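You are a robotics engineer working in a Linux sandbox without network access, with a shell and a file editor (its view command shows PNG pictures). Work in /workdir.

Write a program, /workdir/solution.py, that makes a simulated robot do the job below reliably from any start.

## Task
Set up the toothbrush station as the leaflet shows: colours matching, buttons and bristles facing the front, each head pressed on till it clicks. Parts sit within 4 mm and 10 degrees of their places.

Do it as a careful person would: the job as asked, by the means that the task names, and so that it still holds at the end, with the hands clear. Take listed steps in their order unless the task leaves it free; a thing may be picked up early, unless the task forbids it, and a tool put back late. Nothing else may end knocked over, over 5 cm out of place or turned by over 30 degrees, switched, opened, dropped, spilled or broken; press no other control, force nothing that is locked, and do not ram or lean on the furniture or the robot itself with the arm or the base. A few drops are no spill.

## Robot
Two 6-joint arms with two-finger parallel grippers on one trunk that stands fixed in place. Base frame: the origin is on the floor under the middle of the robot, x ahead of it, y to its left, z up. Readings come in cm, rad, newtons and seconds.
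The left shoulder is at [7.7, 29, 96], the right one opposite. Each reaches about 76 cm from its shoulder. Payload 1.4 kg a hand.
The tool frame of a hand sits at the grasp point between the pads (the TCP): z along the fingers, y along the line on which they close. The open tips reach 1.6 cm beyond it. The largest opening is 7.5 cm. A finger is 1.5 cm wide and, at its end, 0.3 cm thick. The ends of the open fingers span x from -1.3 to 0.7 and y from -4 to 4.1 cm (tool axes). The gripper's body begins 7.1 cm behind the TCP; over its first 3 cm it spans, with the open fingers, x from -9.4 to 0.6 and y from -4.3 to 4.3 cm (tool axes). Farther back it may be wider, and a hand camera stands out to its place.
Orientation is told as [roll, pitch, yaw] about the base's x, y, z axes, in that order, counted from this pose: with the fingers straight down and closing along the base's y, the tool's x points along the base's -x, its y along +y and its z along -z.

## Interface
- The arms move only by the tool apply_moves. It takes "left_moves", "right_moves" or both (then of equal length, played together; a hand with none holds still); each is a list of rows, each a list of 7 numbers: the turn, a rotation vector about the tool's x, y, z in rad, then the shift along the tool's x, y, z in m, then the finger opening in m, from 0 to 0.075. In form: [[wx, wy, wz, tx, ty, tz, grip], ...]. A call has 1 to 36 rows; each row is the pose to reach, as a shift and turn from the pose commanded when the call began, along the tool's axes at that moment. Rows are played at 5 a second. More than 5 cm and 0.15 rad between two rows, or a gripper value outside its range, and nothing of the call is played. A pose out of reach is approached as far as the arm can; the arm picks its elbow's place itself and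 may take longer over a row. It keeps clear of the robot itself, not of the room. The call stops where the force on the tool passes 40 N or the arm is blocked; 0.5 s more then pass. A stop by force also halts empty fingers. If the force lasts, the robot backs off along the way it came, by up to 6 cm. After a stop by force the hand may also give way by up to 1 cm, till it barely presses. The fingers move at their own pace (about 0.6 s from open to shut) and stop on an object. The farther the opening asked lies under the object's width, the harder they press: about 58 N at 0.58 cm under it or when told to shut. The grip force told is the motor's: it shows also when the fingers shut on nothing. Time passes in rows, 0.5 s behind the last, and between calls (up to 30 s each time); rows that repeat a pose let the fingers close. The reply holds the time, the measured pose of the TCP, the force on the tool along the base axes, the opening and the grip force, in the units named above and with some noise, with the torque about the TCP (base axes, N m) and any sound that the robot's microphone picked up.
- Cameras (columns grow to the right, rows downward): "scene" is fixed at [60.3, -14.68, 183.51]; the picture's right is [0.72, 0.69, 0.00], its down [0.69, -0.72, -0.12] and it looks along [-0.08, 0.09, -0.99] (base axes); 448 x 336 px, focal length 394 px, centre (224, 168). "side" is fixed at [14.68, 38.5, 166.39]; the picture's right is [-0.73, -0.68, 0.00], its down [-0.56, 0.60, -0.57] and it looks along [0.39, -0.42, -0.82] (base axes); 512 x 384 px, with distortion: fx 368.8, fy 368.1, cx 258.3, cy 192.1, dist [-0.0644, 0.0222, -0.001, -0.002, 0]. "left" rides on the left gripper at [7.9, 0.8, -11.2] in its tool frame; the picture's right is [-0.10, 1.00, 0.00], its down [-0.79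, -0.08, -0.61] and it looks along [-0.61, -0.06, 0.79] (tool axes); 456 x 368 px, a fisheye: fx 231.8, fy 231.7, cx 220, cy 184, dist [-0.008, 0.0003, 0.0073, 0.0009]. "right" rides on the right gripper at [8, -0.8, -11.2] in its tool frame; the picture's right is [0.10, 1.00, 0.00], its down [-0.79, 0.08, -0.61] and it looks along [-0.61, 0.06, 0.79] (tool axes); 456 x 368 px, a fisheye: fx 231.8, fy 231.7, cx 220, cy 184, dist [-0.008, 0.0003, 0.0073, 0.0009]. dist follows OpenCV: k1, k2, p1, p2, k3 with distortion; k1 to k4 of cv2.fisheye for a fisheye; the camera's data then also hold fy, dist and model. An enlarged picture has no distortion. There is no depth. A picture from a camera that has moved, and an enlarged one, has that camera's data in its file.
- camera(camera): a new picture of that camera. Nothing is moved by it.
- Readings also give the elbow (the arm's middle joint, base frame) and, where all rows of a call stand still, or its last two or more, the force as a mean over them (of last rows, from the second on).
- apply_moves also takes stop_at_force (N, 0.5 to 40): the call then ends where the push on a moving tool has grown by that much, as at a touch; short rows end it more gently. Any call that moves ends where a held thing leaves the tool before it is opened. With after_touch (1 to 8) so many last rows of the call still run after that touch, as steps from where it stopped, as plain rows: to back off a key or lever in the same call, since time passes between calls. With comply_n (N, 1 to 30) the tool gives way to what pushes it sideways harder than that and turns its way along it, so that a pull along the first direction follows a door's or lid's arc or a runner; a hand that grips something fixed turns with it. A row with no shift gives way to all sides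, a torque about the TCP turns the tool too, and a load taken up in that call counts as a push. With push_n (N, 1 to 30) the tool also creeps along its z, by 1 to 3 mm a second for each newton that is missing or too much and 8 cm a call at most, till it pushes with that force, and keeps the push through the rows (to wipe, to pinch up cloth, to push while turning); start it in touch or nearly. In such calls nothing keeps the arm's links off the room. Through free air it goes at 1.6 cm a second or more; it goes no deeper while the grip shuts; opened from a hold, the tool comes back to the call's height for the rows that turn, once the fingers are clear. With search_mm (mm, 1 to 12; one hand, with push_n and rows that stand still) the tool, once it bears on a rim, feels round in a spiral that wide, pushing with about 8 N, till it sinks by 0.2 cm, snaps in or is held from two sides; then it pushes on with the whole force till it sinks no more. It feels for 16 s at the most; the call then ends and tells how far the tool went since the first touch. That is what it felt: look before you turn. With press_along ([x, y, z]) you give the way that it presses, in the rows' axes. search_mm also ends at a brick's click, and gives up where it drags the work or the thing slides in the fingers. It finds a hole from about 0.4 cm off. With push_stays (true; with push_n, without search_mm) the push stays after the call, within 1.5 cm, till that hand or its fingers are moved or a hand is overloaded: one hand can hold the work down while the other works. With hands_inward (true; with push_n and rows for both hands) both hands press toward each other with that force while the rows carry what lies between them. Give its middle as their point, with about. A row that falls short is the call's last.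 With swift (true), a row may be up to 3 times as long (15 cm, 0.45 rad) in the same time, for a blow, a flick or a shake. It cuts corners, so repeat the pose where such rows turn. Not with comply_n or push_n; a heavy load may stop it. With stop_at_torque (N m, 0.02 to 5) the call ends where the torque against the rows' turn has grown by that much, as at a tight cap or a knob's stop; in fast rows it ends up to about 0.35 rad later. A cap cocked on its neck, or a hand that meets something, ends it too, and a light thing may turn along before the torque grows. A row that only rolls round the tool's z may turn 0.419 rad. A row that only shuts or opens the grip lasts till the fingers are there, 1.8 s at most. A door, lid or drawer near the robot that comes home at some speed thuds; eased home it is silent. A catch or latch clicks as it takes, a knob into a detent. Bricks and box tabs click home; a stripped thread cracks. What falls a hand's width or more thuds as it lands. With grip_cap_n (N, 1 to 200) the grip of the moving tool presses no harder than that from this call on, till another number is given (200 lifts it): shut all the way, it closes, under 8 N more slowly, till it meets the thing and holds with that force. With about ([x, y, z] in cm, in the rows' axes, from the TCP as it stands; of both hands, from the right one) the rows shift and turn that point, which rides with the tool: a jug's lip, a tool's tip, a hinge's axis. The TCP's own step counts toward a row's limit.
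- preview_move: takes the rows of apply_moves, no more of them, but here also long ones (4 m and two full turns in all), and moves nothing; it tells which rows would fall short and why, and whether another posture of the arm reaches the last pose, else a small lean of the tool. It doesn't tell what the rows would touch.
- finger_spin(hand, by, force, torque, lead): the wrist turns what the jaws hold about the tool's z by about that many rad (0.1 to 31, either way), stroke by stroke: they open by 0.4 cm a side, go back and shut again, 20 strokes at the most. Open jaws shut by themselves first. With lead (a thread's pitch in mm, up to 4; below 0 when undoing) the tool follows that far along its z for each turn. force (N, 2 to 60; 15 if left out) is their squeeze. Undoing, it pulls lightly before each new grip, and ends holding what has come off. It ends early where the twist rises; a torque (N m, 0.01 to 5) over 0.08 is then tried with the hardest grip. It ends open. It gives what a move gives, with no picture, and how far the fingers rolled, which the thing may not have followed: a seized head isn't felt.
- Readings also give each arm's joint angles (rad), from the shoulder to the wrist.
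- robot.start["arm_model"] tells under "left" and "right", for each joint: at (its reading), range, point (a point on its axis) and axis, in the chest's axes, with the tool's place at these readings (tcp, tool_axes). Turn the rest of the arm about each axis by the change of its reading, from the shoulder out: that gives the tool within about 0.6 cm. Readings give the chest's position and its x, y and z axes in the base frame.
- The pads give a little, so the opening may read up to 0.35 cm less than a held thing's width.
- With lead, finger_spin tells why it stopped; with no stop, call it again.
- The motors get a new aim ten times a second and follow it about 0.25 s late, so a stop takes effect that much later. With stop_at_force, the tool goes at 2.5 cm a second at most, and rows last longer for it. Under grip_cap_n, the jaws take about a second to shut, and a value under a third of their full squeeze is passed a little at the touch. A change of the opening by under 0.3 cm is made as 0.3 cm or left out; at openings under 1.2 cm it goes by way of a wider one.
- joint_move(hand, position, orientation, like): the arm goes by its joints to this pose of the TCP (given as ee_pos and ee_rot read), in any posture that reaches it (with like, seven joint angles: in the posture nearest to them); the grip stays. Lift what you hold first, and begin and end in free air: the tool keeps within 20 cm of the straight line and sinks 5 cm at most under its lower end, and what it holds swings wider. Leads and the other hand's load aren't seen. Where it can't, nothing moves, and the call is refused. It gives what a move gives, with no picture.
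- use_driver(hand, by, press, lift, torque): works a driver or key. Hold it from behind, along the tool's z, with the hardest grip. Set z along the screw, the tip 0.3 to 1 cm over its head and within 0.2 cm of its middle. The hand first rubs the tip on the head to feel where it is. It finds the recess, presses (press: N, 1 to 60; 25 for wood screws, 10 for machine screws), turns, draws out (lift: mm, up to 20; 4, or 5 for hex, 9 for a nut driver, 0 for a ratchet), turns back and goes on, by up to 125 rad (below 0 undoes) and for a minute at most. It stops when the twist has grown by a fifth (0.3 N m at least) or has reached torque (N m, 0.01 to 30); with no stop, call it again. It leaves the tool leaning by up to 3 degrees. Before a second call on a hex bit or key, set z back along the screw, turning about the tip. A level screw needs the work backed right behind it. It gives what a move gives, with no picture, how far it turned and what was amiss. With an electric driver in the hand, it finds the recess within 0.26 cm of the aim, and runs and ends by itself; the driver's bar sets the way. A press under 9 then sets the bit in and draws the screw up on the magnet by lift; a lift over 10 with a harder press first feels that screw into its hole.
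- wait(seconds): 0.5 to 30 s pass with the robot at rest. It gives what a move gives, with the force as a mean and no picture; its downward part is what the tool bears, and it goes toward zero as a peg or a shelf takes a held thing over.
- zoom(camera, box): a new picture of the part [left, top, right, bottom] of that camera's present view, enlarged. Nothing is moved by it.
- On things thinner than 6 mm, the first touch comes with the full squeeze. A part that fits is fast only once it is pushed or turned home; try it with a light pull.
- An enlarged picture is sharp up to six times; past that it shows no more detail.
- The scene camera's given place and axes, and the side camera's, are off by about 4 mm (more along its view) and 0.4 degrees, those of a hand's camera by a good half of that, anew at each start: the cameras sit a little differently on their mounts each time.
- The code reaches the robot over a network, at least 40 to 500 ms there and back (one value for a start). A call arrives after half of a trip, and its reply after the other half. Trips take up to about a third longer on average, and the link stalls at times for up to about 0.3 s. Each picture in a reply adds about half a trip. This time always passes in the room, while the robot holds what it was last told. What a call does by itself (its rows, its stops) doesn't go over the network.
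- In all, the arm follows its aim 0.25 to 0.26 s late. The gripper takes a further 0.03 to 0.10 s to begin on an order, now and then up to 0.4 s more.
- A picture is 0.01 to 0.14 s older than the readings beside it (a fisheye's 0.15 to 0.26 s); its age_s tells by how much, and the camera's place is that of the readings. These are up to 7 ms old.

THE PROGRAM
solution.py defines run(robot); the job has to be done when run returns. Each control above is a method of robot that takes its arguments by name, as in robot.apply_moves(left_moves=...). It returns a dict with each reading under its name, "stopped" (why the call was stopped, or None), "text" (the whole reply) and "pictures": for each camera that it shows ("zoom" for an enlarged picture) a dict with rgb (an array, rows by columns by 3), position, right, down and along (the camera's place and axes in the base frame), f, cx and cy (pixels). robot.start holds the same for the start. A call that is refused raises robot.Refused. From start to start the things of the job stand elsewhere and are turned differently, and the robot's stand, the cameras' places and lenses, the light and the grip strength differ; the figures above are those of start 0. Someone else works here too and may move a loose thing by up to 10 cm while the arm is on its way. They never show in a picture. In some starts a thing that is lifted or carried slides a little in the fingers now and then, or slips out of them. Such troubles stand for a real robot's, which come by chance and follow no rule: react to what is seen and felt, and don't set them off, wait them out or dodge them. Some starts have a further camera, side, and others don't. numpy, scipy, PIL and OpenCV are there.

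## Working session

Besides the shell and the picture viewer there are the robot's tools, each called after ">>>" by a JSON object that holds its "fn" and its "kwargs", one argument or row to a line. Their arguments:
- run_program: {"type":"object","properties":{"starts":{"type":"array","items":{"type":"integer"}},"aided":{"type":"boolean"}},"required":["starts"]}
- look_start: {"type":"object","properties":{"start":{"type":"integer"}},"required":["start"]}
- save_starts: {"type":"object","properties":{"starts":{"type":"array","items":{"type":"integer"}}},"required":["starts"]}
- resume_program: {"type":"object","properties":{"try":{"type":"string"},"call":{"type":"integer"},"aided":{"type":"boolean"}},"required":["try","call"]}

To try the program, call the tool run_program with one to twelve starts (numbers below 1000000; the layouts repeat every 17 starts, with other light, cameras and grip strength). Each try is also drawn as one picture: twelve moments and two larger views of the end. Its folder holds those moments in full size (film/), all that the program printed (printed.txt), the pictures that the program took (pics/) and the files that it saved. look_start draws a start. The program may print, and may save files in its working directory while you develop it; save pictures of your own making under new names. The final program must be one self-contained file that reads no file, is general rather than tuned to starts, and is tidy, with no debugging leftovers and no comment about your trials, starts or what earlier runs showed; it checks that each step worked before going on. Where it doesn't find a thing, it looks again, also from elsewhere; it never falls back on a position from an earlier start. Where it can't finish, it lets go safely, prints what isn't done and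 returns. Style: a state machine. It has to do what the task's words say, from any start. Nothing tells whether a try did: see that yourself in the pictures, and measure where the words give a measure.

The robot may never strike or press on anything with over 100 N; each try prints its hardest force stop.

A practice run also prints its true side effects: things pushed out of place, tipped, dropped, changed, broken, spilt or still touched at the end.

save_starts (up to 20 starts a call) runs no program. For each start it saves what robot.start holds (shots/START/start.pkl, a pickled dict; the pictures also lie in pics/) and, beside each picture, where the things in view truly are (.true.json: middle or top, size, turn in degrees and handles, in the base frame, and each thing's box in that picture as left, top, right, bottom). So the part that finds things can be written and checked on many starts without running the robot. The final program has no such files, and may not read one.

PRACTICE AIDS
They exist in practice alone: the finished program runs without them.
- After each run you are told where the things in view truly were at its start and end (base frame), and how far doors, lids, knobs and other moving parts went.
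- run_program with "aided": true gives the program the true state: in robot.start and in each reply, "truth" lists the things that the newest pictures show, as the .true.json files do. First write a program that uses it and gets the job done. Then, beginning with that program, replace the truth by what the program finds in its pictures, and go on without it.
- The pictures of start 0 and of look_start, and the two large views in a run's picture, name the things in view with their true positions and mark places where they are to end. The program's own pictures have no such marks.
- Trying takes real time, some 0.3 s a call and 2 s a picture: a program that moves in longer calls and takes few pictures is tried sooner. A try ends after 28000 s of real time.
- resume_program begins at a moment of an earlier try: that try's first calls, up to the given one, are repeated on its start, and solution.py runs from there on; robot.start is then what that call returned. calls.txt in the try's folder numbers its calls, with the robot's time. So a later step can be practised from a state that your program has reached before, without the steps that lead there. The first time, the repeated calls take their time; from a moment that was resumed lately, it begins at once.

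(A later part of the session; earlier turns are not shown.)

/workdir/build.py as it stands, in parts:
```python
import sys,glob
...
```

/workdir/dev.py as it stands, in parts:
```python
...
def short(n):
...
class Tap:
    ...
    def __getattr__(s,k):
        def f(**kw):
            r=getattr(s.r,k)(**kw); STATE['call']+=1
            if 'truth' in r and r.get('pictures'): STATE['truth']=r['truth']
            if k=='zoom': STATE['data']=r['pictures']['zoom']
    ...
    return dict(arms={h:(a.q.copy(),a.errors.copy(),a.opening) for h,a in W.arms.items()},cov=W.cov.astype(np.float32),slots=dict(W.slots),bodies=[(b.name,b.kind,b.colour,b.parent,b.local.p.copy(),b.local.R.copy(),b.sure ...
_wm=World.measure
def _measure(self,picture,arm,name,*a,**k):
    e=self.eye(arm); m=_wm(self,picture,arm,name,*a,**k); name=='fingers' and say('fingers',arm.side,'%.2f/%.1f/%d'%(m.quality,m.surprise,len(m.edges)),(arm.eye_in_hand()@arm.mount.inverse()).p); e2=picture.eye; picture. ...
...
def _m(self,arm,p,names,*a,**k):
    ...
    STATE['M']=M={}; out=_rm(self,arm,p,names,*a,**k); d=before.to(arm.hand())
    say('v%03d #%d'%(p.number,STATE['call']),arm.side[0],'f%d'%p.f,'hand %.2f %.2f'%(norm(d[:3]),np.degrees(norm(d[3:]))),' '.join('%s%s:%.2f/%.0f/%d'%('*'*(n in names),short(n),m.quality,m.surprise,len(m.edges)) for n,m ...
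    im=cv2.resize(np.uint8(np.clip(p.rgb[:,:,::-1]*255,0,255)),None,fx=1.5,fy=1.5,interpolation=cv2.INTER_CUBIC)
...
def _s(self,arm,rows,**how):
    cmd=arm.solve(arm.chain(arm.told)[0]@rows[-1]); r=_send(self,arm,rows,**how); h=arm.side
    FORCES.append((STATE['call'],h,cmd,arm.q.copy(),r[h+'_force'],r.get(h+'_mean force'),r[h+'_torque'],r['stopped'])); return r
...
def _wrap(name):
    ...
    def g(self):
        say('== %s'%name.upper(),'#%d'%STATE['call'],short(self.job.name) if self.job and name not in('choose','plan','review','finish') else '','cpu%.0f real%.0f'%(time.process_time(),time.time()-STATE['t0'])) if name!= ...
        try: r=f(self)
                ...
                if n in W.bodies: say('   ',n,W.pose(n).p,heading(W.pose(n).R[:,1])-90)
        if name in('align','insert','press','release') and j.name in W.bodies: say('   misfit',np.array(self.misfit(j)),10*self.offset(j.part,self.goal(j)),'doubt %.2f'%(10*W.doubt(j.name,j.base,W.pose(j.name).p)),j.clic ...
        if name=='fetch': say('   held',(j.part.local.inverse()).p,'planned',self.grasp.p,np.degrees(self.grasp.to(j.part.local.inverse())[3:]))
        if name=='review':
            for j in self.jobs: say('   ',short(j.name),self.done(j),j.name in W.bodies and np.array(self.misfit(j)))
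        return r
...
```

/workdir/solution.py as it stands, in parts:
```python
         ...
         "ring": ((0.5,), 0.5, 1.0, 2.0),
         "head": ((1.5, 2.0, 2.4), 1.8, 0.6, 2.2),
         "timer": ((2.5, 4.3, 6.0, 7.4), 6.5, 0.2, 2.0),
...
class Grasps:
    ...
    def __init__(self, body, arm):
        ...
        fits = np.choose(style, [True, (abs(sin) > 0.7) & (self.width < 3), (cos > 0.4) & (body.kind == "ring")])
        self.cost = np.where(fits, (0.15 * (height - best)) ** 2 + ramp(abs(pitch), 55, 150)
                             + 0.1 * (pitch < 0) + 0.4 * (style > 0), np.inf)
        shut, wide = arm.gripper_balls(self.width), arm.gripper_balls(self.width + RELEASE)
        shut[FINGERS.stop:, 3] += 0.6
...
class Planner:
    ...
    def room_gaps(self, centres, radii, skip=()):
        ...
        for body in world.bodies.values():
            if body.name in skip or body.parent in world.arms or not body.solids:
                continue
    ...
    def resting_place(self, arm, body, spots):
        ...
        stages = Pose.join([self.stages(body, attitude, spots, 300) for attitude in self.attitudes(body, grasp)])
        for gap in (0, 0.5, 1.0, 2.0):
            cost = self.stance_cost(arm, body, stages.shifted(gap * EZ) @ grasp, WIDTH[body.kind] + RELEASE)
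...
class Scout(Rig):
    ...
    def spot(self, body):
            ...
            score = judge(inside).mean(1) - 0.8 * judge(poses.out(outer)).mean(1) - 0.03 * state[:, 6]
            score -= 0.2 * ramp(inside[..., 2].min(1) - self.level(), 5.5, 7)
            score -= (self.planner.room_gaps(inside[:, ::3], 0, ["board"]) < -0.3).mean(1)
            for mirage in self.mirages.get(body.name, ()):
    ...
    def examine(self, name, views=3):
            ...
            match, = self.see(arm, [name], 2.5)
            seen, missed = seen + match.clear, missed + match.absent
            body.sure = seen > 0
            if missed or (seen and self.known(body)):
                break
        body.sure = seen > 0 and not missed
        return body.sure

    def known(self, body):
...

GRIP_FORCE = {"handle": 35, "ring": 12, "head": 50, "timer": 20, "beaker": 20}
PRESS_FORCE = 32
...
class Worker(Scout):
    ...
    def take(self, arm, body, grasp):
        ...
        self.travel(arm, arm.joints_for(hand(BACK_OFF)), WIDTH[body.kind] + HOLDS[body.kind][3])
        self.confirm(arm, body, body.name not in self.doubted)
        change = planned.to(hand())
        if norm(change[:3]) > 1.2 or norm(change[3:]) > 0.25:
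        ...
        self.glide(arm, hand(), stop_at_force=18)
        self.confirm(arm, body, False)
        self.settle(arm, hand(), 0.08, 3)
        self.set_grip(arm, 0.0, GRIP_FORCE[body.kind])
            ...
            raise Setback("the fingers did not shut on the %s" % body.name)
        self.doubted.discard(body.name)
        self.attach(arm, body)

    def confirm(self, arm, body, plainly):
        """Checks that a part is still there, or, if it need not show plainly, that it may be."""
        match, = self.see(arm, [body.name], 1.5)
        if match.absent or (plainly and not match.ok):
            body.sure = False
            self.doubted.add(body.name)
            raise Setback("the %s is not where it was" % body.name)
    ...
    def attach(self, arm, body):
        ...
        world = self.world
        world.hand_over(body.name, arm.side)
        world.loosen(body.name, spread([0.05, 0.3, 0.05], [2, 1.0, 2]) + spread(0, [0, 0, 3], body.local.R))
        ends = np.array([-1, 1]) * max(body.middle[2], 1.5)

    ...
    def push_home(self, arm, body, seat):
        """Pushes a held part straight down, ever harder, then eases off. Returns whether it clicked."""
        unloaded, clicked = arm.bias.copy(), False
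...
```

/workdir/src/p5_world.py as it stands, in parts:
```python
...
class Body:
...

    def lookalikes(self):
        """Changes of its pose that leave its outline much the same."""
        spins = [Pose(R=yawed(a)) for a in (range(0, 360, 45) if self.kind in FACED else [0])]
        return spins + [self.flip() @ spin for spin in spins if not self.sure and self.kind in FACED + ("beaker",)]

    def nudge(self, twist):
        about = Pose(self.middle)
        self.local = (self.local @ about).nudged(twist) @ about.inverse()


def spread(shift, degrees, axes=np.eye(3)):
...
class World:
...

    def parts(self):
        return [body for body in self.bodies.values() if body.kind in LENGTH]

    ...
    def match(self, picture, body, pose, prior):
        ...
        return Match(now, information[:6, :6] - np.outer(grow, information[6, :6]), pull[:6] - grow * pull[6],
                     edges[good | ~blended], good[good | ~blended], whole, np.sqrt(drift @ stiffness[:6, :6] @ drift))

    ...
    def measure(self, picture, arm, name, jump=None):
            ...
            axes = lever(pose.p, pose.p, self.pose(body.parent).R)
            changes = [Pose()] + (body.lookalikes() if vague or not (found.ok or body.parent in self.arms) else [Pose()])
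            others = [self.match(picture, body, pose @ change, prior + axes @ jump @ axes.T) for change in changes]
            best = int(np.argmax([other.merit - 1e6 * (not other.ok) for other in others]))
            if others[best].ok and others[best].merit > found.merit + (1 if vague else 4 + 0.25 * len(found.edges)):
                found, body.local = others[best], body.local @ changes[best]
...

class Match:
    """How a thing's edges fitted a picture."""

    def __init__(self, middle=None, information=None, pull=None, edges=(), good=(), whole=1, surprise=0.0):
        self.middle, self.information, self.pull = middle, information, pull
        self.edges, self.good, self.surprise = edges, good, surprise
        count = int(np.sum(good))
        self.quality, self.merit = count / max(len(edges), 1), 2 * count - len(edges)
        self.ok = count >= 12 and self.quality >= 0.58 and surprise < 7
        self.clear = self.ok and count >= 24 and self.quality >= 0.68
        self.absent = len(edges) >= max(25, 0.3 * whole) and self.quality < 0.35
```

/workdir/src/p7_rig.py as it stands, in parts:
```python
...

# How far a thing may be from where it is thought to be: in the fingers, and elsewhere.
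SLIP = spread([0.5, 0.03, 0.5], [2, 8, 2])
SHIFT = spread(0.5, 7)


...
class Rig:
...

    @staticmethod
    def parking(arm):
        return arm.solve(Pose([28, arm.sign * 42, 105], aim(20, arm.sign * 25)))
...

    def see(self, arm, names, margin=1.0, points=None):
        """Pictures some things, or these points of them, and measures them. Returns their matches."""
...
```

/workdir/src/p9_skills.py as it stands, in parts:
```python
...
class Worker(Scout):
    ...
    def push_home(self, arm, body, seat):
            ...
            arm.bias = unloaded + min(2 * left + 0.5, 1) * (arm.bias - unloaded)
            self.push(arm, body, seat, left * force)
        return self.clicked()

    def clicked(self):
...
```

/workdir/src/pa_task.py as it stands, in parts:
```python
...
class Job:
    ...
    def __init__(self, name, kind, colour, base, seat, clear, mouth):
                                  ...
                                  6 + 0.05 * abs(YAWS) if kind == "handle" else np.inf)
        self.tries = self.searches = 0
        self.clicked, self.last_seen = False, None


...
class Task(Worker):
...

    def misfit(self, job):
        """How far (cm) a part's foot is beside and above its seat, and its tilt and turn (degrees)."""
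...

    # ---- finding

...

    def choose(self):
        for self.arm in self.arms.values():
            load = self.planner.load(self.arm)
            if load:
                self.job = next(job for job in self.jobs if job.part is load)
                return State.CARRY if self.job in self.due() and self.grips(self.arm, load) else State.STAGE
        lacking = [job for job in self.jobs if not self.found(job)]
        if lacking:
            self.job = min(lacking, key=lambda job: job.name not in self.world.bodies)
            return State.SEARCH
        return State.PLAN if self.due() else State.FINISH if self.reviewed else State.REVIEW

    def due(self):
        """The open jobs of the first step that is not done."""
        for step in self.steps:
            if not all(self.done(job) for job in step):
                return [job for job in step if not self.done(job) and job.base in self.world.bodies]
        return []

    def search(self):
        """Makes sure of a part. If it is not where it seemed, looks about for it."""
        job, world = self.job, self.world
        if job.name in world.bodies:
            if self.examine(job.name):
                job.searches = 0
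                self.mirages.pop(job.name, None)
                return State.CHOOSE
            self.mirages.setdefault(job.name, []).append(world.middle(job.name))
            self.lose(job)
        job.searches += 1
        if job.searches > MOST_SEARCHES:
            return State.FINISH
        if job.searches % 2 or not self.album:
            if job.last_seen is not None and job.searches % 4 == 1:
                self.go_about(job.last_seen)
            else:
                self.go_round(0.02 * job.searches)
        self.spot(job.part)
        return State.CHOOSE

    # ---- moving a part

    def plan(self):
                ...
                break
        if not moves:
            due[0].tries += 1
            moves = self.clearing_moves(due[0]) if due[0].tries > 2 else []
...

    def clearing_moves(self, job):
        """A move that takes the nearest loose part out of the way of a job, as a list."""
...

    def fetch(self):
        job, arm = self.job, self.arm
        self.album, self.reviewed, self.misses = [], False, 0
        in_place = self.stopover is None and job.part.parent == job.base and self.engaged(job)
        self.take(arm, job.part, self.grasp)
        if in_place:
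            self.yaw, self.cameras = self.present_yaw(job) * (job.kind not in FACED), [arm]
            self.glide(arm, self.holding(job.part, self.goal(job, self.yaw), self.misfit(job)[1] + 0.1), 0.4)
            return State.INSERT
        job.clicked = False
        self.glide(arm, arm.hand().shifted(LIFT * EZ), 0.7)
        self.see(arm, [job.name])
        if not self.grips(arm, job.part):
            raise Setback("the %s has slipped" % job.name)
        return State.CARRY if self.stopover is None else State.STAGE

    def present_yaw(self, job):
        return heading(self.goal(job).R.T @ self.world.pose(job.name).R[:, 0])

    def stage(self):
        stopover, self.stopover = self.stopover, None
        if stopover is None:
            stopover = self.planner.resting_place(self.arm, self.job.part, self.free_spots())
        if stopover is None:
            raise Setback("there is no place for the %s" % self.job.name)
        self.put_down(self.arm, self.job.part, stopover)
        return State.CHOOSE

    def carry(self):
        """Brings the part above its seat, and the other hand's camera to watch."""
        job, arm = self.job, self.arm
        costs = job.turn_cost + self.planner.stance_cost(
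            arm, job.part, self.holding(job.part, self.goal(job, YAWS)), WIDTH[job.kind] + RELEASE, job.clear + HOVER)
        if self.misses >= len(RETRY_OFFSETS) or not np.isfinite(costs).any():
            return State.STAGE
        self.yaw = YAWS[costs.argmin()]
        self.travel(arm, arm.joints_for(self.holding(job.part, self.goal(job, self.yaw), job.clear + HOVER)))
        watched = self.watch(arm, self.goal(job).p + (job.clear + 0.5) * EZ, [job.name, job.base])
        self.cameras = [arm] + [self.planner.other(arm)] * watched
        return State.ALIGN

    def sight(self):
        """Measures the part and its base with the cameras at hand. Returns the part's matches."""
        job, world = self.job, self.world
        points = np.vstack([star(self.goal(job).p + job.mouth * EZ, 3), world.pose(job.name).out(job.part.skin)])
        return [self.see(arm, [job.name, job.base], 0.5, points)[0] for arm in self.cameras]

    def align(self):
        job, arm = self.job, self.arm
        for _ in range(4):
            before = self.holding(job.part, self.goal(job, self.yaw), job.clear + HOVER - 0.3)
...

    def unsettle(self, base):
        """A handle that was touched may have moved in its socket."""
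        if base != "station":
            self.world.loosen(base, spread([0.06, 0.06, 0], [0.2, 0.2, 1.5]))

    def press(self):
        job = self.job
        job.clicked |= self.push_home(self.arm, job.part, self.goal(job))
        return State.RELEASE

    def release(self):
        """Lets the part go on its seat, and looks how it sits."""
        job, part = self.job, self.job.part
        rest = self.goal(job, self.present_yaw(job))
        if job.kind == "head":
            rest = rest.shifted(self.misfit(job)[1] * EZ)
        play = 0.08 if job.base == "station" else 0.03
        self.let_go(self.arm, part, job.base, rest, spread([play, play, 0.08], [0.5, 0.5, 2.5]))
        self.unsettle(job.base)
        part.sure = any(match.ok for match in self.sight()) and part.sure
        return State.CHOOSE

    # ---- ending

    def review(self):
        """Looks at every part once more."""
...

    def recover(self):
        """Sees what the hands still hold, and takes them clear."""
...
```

View /workdir/tmp/m.png

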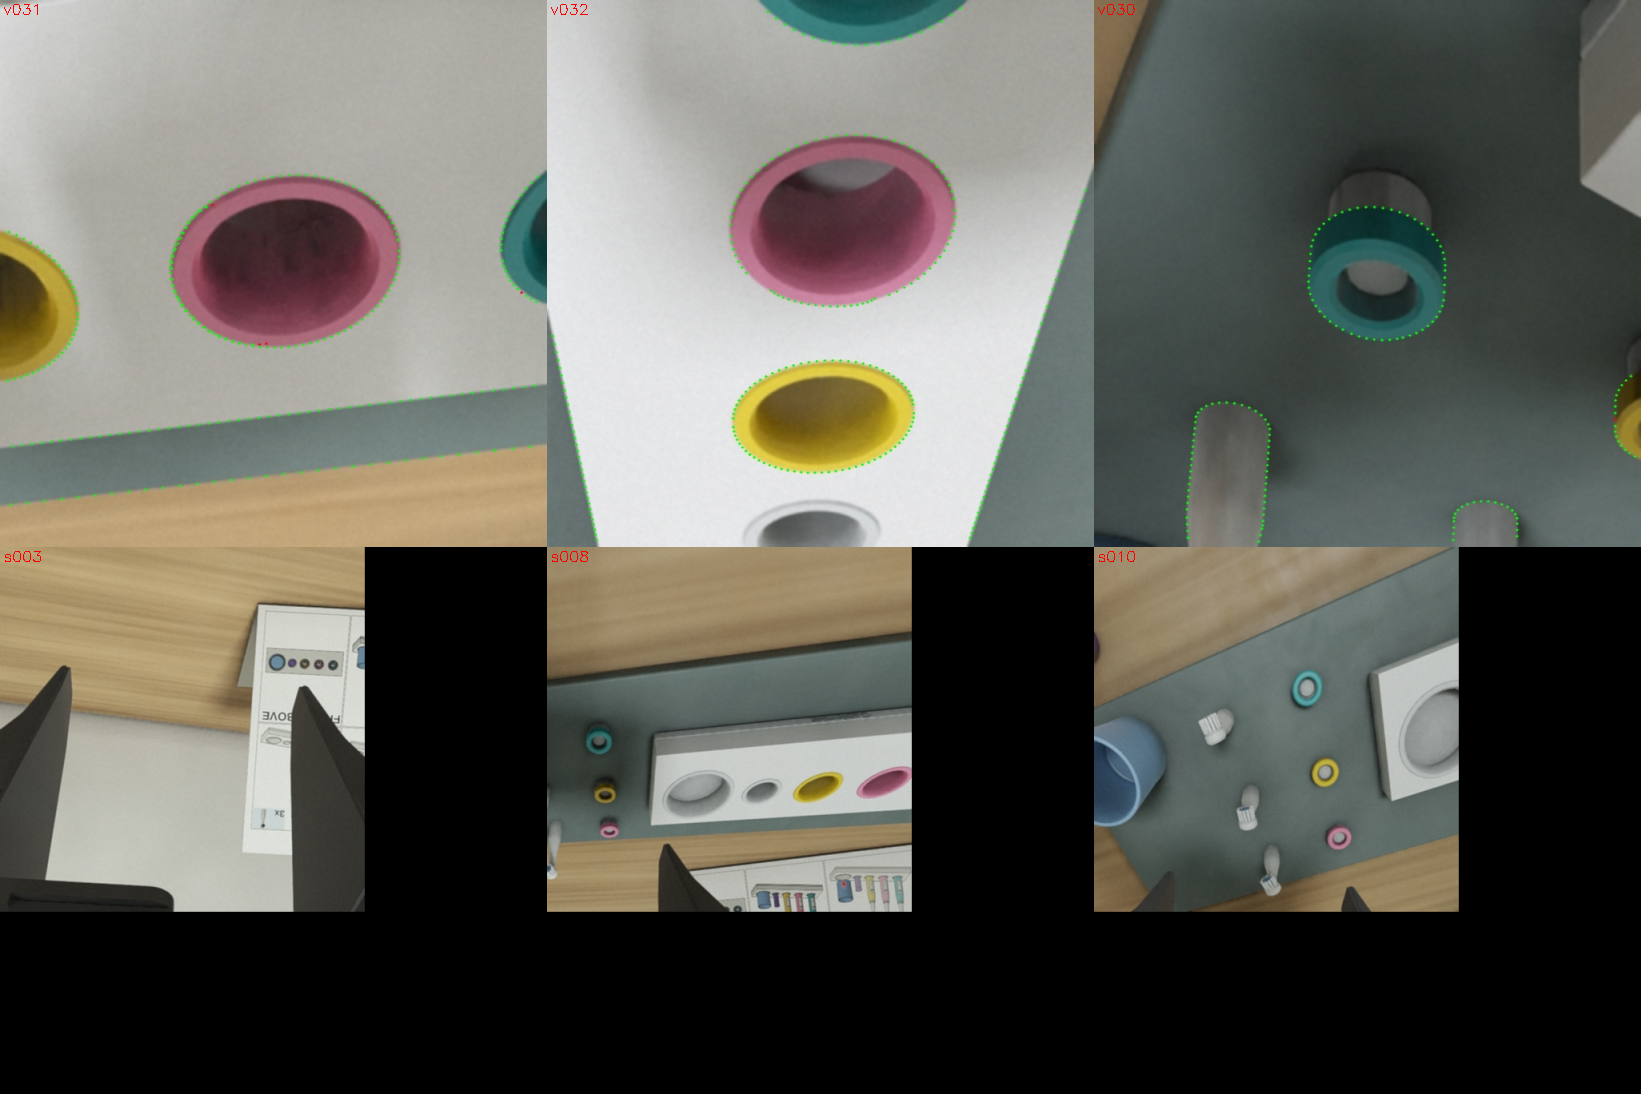

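```bash
cd /workdir && python3 - <<'EOF'
from ed import sub
# ---- matches
sub('p5','''                     edges[good | ~blended], good[good | ~blended], whole, np.sqrt(drift @ stiffness[:6, :6] @ drift))''',
'''                     edges, good, blended, whole, np.sqrt(drift @ stiffness[:6, :6] @ drift))''')
s=open('src/p5_world.py').read()
a=s.index('class Match:')
s=s[:a]+'''class Match:
    """How a thing's edges fitted a picture. Edges that blend with their background are excused."""

    def __init__(self, middle=None, information=None, pull=None, edges=(), good=(), blended=(),
                 whole=1, surprise=0.0):
        self.middle, self.information, self.pull = middle, information, pull
        fitted, self.count = int(np.sum(good)), int(np.sum(np.logical_or(good, np.logical_not(blended))))
        self.quality, self.merit = fitted / max(self.count, 1), 2 * fitted - self.count
        self.ok = fitted >= 12 and self.quality >= 0.58 and surprise < 7
        self.clear = self.ok and fitted >= max(24, 0.55 * len(edges)) and self.quality >= 0.68
        self.absent = self.count >= max(25, 0.3 * whole) and self.quality < 0.35
'''
open('src/p5_world.py','w').write(s)
sub('p5','''    def lookalikes(self):
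        """Changes of its pose that leave its outline much the same."""
        spins = [Pose(R=yawed(a)) for a in (range(0, 360, 45) if self.kind in FACED else [0])]
        return spins + [self.flip() @ spin for spin in spins if not self.sure and self.kind in FACED + ("beaker",)]
''','''    def lookalikes(self):
        """Changes of its pose that leave its outline much the same."""
        spins = [Pose(R=yawed(a)) for a in (range(0, 360, 45) if self.kind in FACED else [0])]
        either_way = self.loose and not self.sure and self.kind in FACED + ("beaker",)
        return spins + [self.flip() @ spin for spin in spins if either_way]

    @property
    def loose(self):
        return self.parent == "table"
''')
sub('p5','''            changes = [Pose()] + (body.lookalikes() if vague or not (found.ok or body.parent in self.arms) else [Pose()])
''','''            spun = vague or (not found.ok and body.parent in ("table", "station"))
            changes = [Pose()] + (body.lookalikes() if spun else [Pose()])
''')
sub('p5','4 + 0.25 * len(found.edges)','4 + 0.25 * found.count')
sub('p5','''    def parts(self):
''','''    def carried(self, name):
        return name in self.arms or (name is not None and self.carried(self.bodies[name].parent))

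    def parts(self):
''')
sub('p6','''            if body.name in skip or body.parent in world.arms or not body.solids:''','''            if body.name in skip or world.carried(body.name) or not body.solids:''')
sub('p6','''         "head": ((1.5, 2.0, 2.4), 1.8, 0.6, 2.2),''','''         "head": ((1.5, 2.0, 2.4), 2.2, 0.6, 2.2),''')
sub('p6','''        self.cost = np.where(fits, (0.15 * (height - best)) ** 2 + ramp(abs(pitch), 55, 150)
                             + 0.1 * (pitch < 0) + 0.4 * (style > 0), np.inf)
''','''        slant = ramp(abs(pitch), 15, 70) if body.kind == "head" else ramp(abs(pitch), 55, 150)
        self.cost = np.where(fits, (0.15 * (height - best)) ** 2 + slant + 0.1 * (pitch < 0)
                             + 0.4 * (style > 0), np.inf)
''')
sub('p6','for gap in (0, 0.5, 1.0, 2.0):','for gap in (0, 0.5, 1.0, 2.0, 4.0):')
sub('p7','''# How far a thing may be from where it is thought to be: in the fingers, and elsewhere.
SLIP = spread([0.5, 0.03, 0.5], [2, 8, 2])
SHIFT = spread(0.5, 7)
''','''# How far a thing may be from where it is thought to be: in the fingers, on the table, on its seat.
SLIP = spread([0.5, 0.03, 0.5], [2, 8, 2])
SHIFT = spread(0.5, 7)
RATTLE = spread([0.1, 0.1, 0.3], [0.5, 0.5, 8])
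''')
s=open('src/p7_rig.py').read()
a=s.index('    def see(')
s=s[:a]+'''    def see(self, arm, names, margin=1.0, points=None, seek=True):
        """Pictures some things, or these points of them, and measures them. Returns their matches."""
        world = self.world
        if points is None:
            points = np.vstack([world.pose(name).out(world.bodies[name].skin) for name in names])
        margin += min(2.5 * world.doubt(names[0], arm.side, points.mean(0)), 3)
        return self.measure(arm, self.look(arm, star(points[:, None], margin).reshape(-1, 3)), names, seek)

    def measure(self, arm, picture, names, seek=True):
        """Refines all that a picture shows, and may seek the named things farther off. A part
        that is missing from it is no longer sure."""
        world, matches = self.world, {}
        bodies = [world.bodies["station"], world.bodies["board"]]
        for body in bodies + sorted(world.parts(), key=lambda part: part.name not in names):
            jump = SHIFT if body.loose else SLIP if body.parent in self.arms else RATTLE
            matches[body.name] = world.measure(picture, arm, body.name, jump if seek and body.name in names else None)
            if matches[body.name].absent and body.kind in LENGTH and not world.carried(body.name):
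                body.sure = False
        return [matches[name] for name in names]
'''
open('src/p7_rig.py','w').write(s)
# ---- scouting
sub('p8','''            score -= 0.2 * ramp(inside[..., 2].min(1) - self.level(), 5.5, 7)
''','''            score -= 0.2 * ramp(inside[..., 2].min(1) - self.level(), 5.5, 7) + self.on_liner(poses.p)
''')
sub('p8','''    @staticmethod
    def attitude(angles):''','''    def on_liner(self, points):
        """Which points lie on a socket's liner, which has the colour of a handle and a ring."""
        apart = self.world.pose("station").into(points)[..., None, :] - np.array(SOCKETS)
        return ((norm(apart[..., :2]) < 2.2) & (apart[..., 2] < 1.2)).any(-1)

    @staticmethod
    def attitude(angles):''')
sub('p8','''            seen, missed = seen + match.clear, missed + match.absent
            body.sure = seen > 0
            if missed or (seen and self.known(body)):
                break
        body.sure = seen > 0 and not missed
        return body.sure
''','''            seen, missed = seen + (match.clear if body.loose else match.ok), missed + match.absent
            body.sure = seen > missed
            if self.known(body) if body.sure else missed > seen + (not body.loose):
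                break
        body.sure = seen > missed and not self.on_liner(world.middle(name))
        return body.sure
''')
# ---- skills
sub('p9','''        self.confirm(arm, body, body.name not in self.doubted)
''','''        self.confirm(arm, body)
''')
sub('p9','''        self.confirm(arm, body, False)
''','''        self.see(arm, [body.name], 1.5, seek=False)
''')
sub('p9','''    def confirm(self, arm, body, plainly):
        """Checks that a part is still there, or, if it need not show plainly, that it may be."""
        match, = self.see(arm, [body.name], 1.5)
        if match.absent or (plainly and not match.ok):
            body.sure = False
''','''    def confirm(self, arm, body):
        """Checks that a part is still there. If it did not show from here before and was there
        all the same, it need not show now."""
        match, = self.see(arm, [body.name], 1.5)
        if body.name in self.doubted:
            self.doubted.discard(body.name)
        elif not match.ok:
            body.sure = False
''')
sub('p9','''        self.doubted.discard(body.name)
        self.attach(arm, body)
''','''        self.attach(arm, body)
''')
sub('p9','''        world.hand_over(body.name, arm.side)
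''','''        world.hand_over(body.name, arm.side)
        body.sure = True
''')
sub('p9','''"head": 50''','''"head": 200''')
# ---- task
sub('pa','''        self.tries = self.searches = 0
        self.clicked, self.last_seen = False, None
''','''        self.tries = self.searches = self.snags = 0
        self.checked, self.last_seen = True, None
''')
s=open('src/pa_task.py').read()
a=s.index('    def misfit('); b=s.index('    # ---- finding')
s=s[:a]+'''    def present_yaw(self, job):
        return heading(self.goal(job).R.T @ self.world.pose(job.name).R[:, 0])

    def misfit(self, job):
        """How far (cm) a part's foot is beside and above its seat, and its tilt (degrees)."""
        miss = self.goal(job).inverse() @ self.world.pose(job.name)
        return norm(miss.p[:2]), miss.p[2], angle_between(miss.axis, EZ)

    def seated(self, job):
        if not self.found(job) or job.part.parent != job.base:
            return False
        beside, above, tilt = self.misfit(job)
        return np.hypot(beside, above) < 0.3 and tilt < 7

    def yaws(self, job):
        """The turns from the front of a handle and of the head that is clicked on it and turns with it."""
        heads = [other for other in self.jobs if other.kind == "head" and other.base == job.name]
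        return np.array([self.present_yaw(each) for each in [job] + list(filter(self.seated, heads))])

    def done(self, job):
        if job.kind != "handle" or not self.seated(job):
            return self.seated(job)
        return abs(self.yaws(job)).max() < 6 or abs(self.yaws(job).mean()) < 2.5

    def engaged(self, job):
        """Whether a part is in its socket or on its shaft."""
        beside, above, tilt = self.misfit(job)
        return beside < 0.35 and above < job.mouth - 0.4 and tilt < 12

    def lose(self, job):
        job.last_seen = self.world.middle(job.name)
        self.world.forget(job.name)

'''+s[b:]
a=s.index('    def choose('); b=s.index('    # ---- moving a part')
s=s[:a]+'''    def choose(self):
        """What is in a hand comes first, then what is not found, then a look at earlier steps."""
        due = self.due()
        for self.arm in self.arms.values():
            load = self.planner.load(self.arm)
            if load:
                self.job = next(job for job in self.jobs if job.part is load)
                return State.CARRY if self.job in due and self.grips(self.arm, load) else State.STAGE
        lacking = [job for job in self.jobs if not self.found(job)]
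        if lacking:
            self.job = min(lacking, key=lambda job: job.name not in self.world.bodies)
            return State.SEARCH
        for job in self.jobs:
            job.last_seen = self.world.middle(job.name)
            job.checked &= bool(due) or self.reviewed
        self.reviewed = not due
        unchecked = [job for job in self.jobs if not job.checked and all(other.base != job.name for other in due)]
        if unchecked:
            self.job = unchecked[0]
            return State.REVIEW
        return State.PLAN if due else State.FINISH

    def due(self):
        """The open jobs of the first step that is not done."""
        for step in self.steps:
            if not all(self.done(job) for job in step):
                return [job for job in step if not self.done(job) and job.base in self.world.bodies]
        return []

    def search(self):
        """Makes sure of a part. If it is not where it seemed, looks at its seat and round about."""
        job, world = self.job, self.world
        if job.name in world.bodies:
            if self.examine(job.name):
                job.searches, job.checked = 0, True
                return State.CHOOSE
            self.dismiss(job)
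        job.searches += 1
        if job.searches > MOST_SEARCHES:
            return State.FINISH
        if job.searches % 4 == 1 and job.base in world.bodies and job.last_seen is not None:
            if norm(job.last_seen - self.goal(job).p) < 14:
                job.part.sure = False
                world.put(job.part, job.base, world.pose(job.base).inverse() @ self.goal(job), RATTLE)
                return State.SEARCH
        if job.searches % 2 == 0 or not self.album:
            if job.last_seen is not None and job.searches % 4 != 0:
                self.go_about(job.last_seen)
            else:
                self.go_round(0.02 * job.searches)
        self.spot(job.part)
        return State.CHOOSE

    def dismiss(self, job):
        """Gives up the place where a part seemed to be."""
        self.mirages.setdefault(job.name, []).append(self.world.middle(job.name))
        self.world.forget(job.name)

    def review(self):
        """Looks once more at a part that is in place."""
        self.examine(self.job.name)
        self.job.checked = True
        return State.CHOOSE

'''+s[b:]
a=s.index('        if not moves:\n            due[0]'); b=s.index('    def clearing_moves')
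s=s[:a]+'''        moves = moves or self.way_out(due[0])
        if moves:
            self.job, (self.arm, self.grasp, self.stopover) = moves[-1]
            self.job.tries += 1
        if any(job.tries > MOST_TRIES or job.snags > MOST_TRIES for job in self.jobs):
            return State.FINISH
        return State.FETCH if moves else State.CHOOSE

    def way_out(self, job):
        """For a job with no move: by turns looks at its part again, clears the way, and seeks it elsewhere."""
        job.snags += 1
        if job.snags % 4 == 0:
            self.dismiss(job)
        job.part.sure = job.snags % 4 > 1
        return self.clearing_moves(job) if job.snags % 4 == 3 else []

'''+s[b:]
a=s.index('    def fetch('); b=s.index('    def stage(')
s=s[:a]+'''    def fetch(self):
        """Takes a part. One that is in place already and needs only a push or a small turn stays there."""
        job, arm = self.job, self.arm
        self.album, self.mirages, self.misses, self.sounds = [], {}, 0, ""
        in_place = (self.stopover is None and job.part.parent == job.base and self.engaged(job)
                    and abs(self.present_yaw(job)) < 20)
        self.take(arm, job.part, self.grasp)
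        if in_place:
            self.yaw, self.cameras = self.wanted_yaw(job), [arm]
            self.glide(arm, self.holding(job.part, self.goal(job, self.yaw), self.misfit(job)[1] + 0.1), 0.4)
            return State.INSERT
        self.glide(arm, arm.hand().shifted(LIFT * EZ), 0.7)
        self.see(arm, [job.name])
        if not self.grips(arm, job.part):
            raise Setback("the %s has slipped" % job.name)
        return State.CARRY if self.stopover is None else State.STAGE

    def wanted_yaw(self, job):
        """The turn at which to leave a part: if a head is askew on its handle, they share the error."""
        yaws = self.yaws(job)
        return yaws[0] - yaws.mean() if job.kind in FACED else yaws[0]

'''+s[b:]
a=s.index('    def unsettle('); b=s.index('    def recover(')
s=s[:a]+'''    def unsettle(self, base):
        """A handle that was touched may have moved in its socket."""
        for job in self.jobs:
            if job.name == base:
                job.checked = False
                self.world.loosen(base, spread([0.06, 0.06, 0], [0.2, 0.2, 1.5]))

    def press(self):
        self.push_home(self.arm, self.job.part, self.goal(self.job))
        return State.RELEASE

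    def release(self):
        """Lets the part go on its seat, and looks how it sits. A head that has not clicked sits higher."""
        job, part = self.job, self.job.part
        proud = job.kind == "head" and not self.clicked()
        rest = self.goal(job, self.present_yaw(job)).shifted(0.7 * proud * EZ)
        play = 0.08 if job.base == "station" else 0.03
        self.let_go(self.arm, part, job.base, rest, spread([play, play, 0.06 + 0.3 * proud], [0.5, 0.5, 2.5]))
        self.unsettle(job.base)
        part.sure = any(match.ok for match in self.sight()) and part.sure
        return State.CHOOSE

    # ---- ending

'''+s[b:]
open('src/pa_task.py','w').write(s)
sub('pa','''        self.yaw = YAWS[costs.argmin()]
''','''        self.yaw = YAWS[costs.argmin()] + self.wanted_yaw(job) * (job.kind in FACED)
''')
sub('p9','''eases off. Returns whether it clicked."""''','''eases off."""''')
sub('p9','''left * force)
        return self.clicked()
''','''left * force)
''')
# ---- dev
sub('dev.py','''_wm=World.measure
''','''_mi=Match.__init__
def _m_init(s,middle=None,information=None,pull=None,edges=(),good=(),blended=(),whole=1,surprise=0.0):
    _mi(s,middle,information,pull,edges,good,blended,whole,surprise); k=np.logical_or(good,np.logical_not(blended))
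    s.edges,s.good,s.surprise=(edges[k],good[k],surprise) if len(edges) else ((),(),0)
Match.__init__=_m_init
TN={'handle':'toothbrush handle','ring':'name ring','head':'brush head','timer':'sand timer','beaker':'rinsing beaker'}
def versus(W,n):
    T=STATE['truth']; b=W.bodies.get(n)
    if not T or b is None or b.kind not in TN: return ''
    T=T['things'] if isinstance(T,dict) else T
    for t in T:
        if t['name']=='toothbrush station': STATE['st']=np.array(t['centre'])+(0,0,1.5)
    c=[t for t in T if t['name']==TN[b.kind]]
    if 'st' not in STATE or not c: return ''
    m=W.pose('station').into(W.middle(n))+STATE['st']; t=min(c,key=lambda t:norm(np.array(t['centre'])-m)); P=W.pose('station').inverse()@W.pose(n)
    return 'T%s yaw %.0f/%.0f tilt %.0f/%.0f'%(np.round(10*(m-t['centre'])).astype(int),heading(P.R[:,0]),wrapped(t['yaw']+90),angle_between(P.axis,EZ),t['tilt'])
_wm=World.measure
''')
sub('dev.py','''' '.join('%s d%s'%(short(n),10*(W.middle(n)-W.pose('station').p-c)) for''','''' '.join('%s d%s %s'%(short(n),np.round(10*(W.middle(n)-W.pose('station').p-c),1),versus(W,n)) for''')
sub('dev.py','''cmd=arm.solve(arm.chain(arm.told)[0]@rows[-1]); r=_send(self,arm,rows,**how); h=arm.side''','''cmd=arm.solve(arm.chain(arm.told)[0]@rows[-1]); _send(self,arm,rows,**how); r=STATE['reply']; h=arm.side''')
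sub('dev.py','''STATE['call']+=1
''','''STATE['call']+=1; STATE['reply']=r
''')
sub('dev.py',',j.clicked,j.part.sure)',',self.sounds,j.part.sure)')
sub('dev.py','''            for j in self.jobs: say('   ',short(j.name),self.done(j),j.name in W.bodies and np.array(self.misfit(j)))''','''            say('   ',short(j.name),self.done(j),j.name in W.bodies and (np.array(self.misfit(j)),self.yaws(j)))''')
sub('dev.py',"name not in('choose','plan','review','finish')","name not in('choose','plan','finish')")
EOF
cat lib.py seq.py | head -60; cat x5.py; python3 build.py dev.py x5.py && python3 -m pyflakes solution.py 2>&1 | head; python3 -c "import solution"
```

```text
import glob,pickle
for f in sorted(glob.glob('/workdir/src/p*.py')): exec(compile(open(f).read(),f,'exec'),globals())
np.set_printoptions(precision=2,suppress=True,linewidth=200)
from mont import mont
def overlay(pic,matches,k=1.5):
    im=cv2.resize(np.uint8(np.clip(pic.rgb[:,:,::-1]*255,0,255)),None,fx=k,fy=k,interpolation=cv2.INTER_CUBIC)
    for m in matches:
        if len(m.edges)==0: continue
        for u,g in zip(m.px if hasattr(m,'px') else pic.project(m.edges.place),m.good):
            cv2.circle(im,tuple(np.round(((u+.5)*k-.5)*16).astype(int)),14,((0,255,0) if m.ok else (255,255,0)) if g else (0,0,255),-1,cv2.LINE_AA,4)
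    return im
from replay import *
import sys,re
def short(n):
    w=n.split(); return w[0]+'-'+w[3][0] if len(w)>3 else w[0][0]+'H' if len(w)==2 else n
def seq(run,first_part,last,verbose=False):
    d=glob.glob('/workdir/runs/%03d_*'%run)[0]; load(run,1); T=Task(Fake(STARTS[d])); W=T.world
    stars={int(l[1:4]):re.findall(r'\*([\w-]+):',l) for l in open(d+'/log.txt') if re.match(r'v\d\d\d',l)}
    for n in range(1,last+1):
        V,a,data,_=load(run,n); arm=T.arms[a.side]
        for h,x in V.arms.items():
            W.arm_moved(T.arms[h],x.q-T.arms[h].q); T.arms[h].q,T.arms[h].opening=x.q,x.opening
        p=Picture(data,arm.gains); p.eye=W.eye(arm)
        if n<first_part: T.sight_station(arm,p); continue
        if n==first_part:
            for b in V.parts():
                W.put(b,'table',W.pose('table').inverse()@W.pose('station')@V.pose('station').inverse()@V.pose(b.name),V.cov[V.slots[b.name],V.slots[b.name]])
        names=[b.name for b in W.parts() if short(b.name) in stars[n]]
        M=T.measure(arm,p,names)
        for k,m in zip(names,M):
            W.bodies[k].sure|=m.clear
            if verbose: print(n,short(k),'%.2f %.1f'%(m.quality,m.surprise),W.pose('station').into(W.middle(k)),'%.2f'%W.doubt(k,'station',W.middle(k)))
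    return T
TRUE={'tH':(1,27.4,-1.2),'pH':(1,21.2,-1.2),'yH':(1,33.6,-1.2),'ring-t':(-5,-18.5,-1.7),'ring-y':(1,-18.5,-1.7),'ring-p':(7,-18.5,-1.7)}
def report(T):
    W=T.world
    for b in W.parts():
        p=W.pose('station').into(W.middle(b.name)); t=TRUE.get(short(b.name))
        if b.kind=='head': t=(round((p[0]-1)/6)*6+1,-25,0.6)
        if t: print('  ',short(b.name),10*(p-t),'%.1f'%(10*W.doubt(b.name,'station',W.middle(b.name))))
    for a in T.arms.values(): print(a.side,'mount',a.errors[MOUNT][:3],np.degrees(a.errors[MOUNT][3:]),'z',np.round(a.errors/ARM_SPREAD,1)[:18])
if __name__=='__main__':
    report(seq(*map(int,sys.argv[1:4]),True))
MOST_SETBACKS=6
python3.13: No module named pyflakes
```

```bash
cd /workdir && python3 - <<'EOF'
from ed import sub
sub('pa','''        unchecked = [job for job in self.jobs if not job.checked and all(other.base != job.name for other in due)]
        if unchecked:
            self.job = unchecked[0]
            return State.REVIEW
        return State.PLAN if due else State.FINISH
''','''        self.job = next((job for job in self.jobs if not job.checked), None)
        return State.REVIEW if self.job else State.PLAN if due else State.FINISH
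''')
sub('pa','self.go_about(job.last_seen)','self.go_about(job.last_seen, 0.04 * job.searches)')
sub('p8','''    def go_about(self, place):''','''    def go_about(self, place, jitter):''')
sub('p8','''                self.photograph(arm, place, np.multiply(way, (1, arm.sign, 1)))''','''                self.photograph(arm, place, np.multiply(way, (1, arm.sign, 1)) + self.rng.normal(size=3) * jitter)''')
EOF
python3 build.py dev.py x5.py && python3 -c "import solution"
```

```text
(no output)
```

>>> {"fn": "run_program", "kwargs": {
  "starts": [9],
  "aided": true
}}

```text
start 9: the program ran to its end; ended at 1053 s after 575 calls; force stops 0; side effects: none; picture: runs/019_start9/film.png
truly, at the start (base frame, cm): toothbrush handle middle [48.0, 26.4, 77.0], turned -90.0 degrees; name ring middle [42.0, -19.5, 76.5], turned -90.0 degrees; toothbrush handle middle [48.0, 20.2, 77.0], turned -90.0 degrees; name ring middle [54.0, -19.5, 76.5], turned -90.0 degrees; toothbrush handle middle [48.0, 32.6, 77.0], turned -90.0 degrees; name ring middle [48.0, -19.5, 76.5], turned -90.0 degrees; sand timer middle [60.3, -21.7, 78.3], turned -4.0 degrees; rinsing beaker middle [38.6, -32.1, 79.6], turned 14.0 degrees; brush head middle [53.8, -26.0, 78.9], turned -80.0 degrees; brush head middle [47.8, -26.0, 78.9], turned -98.0 degrees; brush head middle [41.8, -26.0, 78.9], turned -86.0 degrees; toothbrush station middle [47.0, -1.0, 76.7], turned -90.0 degrees; toothbrush board middle [48.0, -1.0, 75.4], turned -90.0 degrees
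truly, at the end (base frame, cm): toothbrush handle middle [47.6, 9.5, 84.3], turned -90.0 degrees; name ring middle [47.7, 9.5, 90.1], turned -66.0 degrees; toothbrush handle middle [47.7, 4.3, 84.3], turned -90.0 degrees; name ring middle [47.7, 4.3, 90.1], turned -57.0 degrees; toothbrush handle middle [47.7, -0.9, 84.3], turned -88.0 degrees; name ring middle [47.7, -0.9, 90.1], turned -60.0 degrees; sand timer middle [47.6, -5.4, 80.5], turned 131.0 degrees; rinsing beaker middle [47.6, -10.9, 80.6], turned 146.0 degrees; brush head middle [47.5, -0.9, 94.2], turned -92.0 degrees; brush head middle [47.5, 4.3, 94.2], turned -87.0 degrees; brush head middle [47.4, 9.5, 94.2], turned -93.0 degrees; bathroom door middle [0.0, 66.9, 99.9], turned to 0.0 degrees (shut 0.0, open 100.0)
truly, parts that move: bathroom door turns from 0 (shut) to 100 (open) degrees: 0 at the start, 0 to 0 on the way, 0 at the end
Setback: the timer has shifted
Setback: the timer is not where it was
The station is set up.
```

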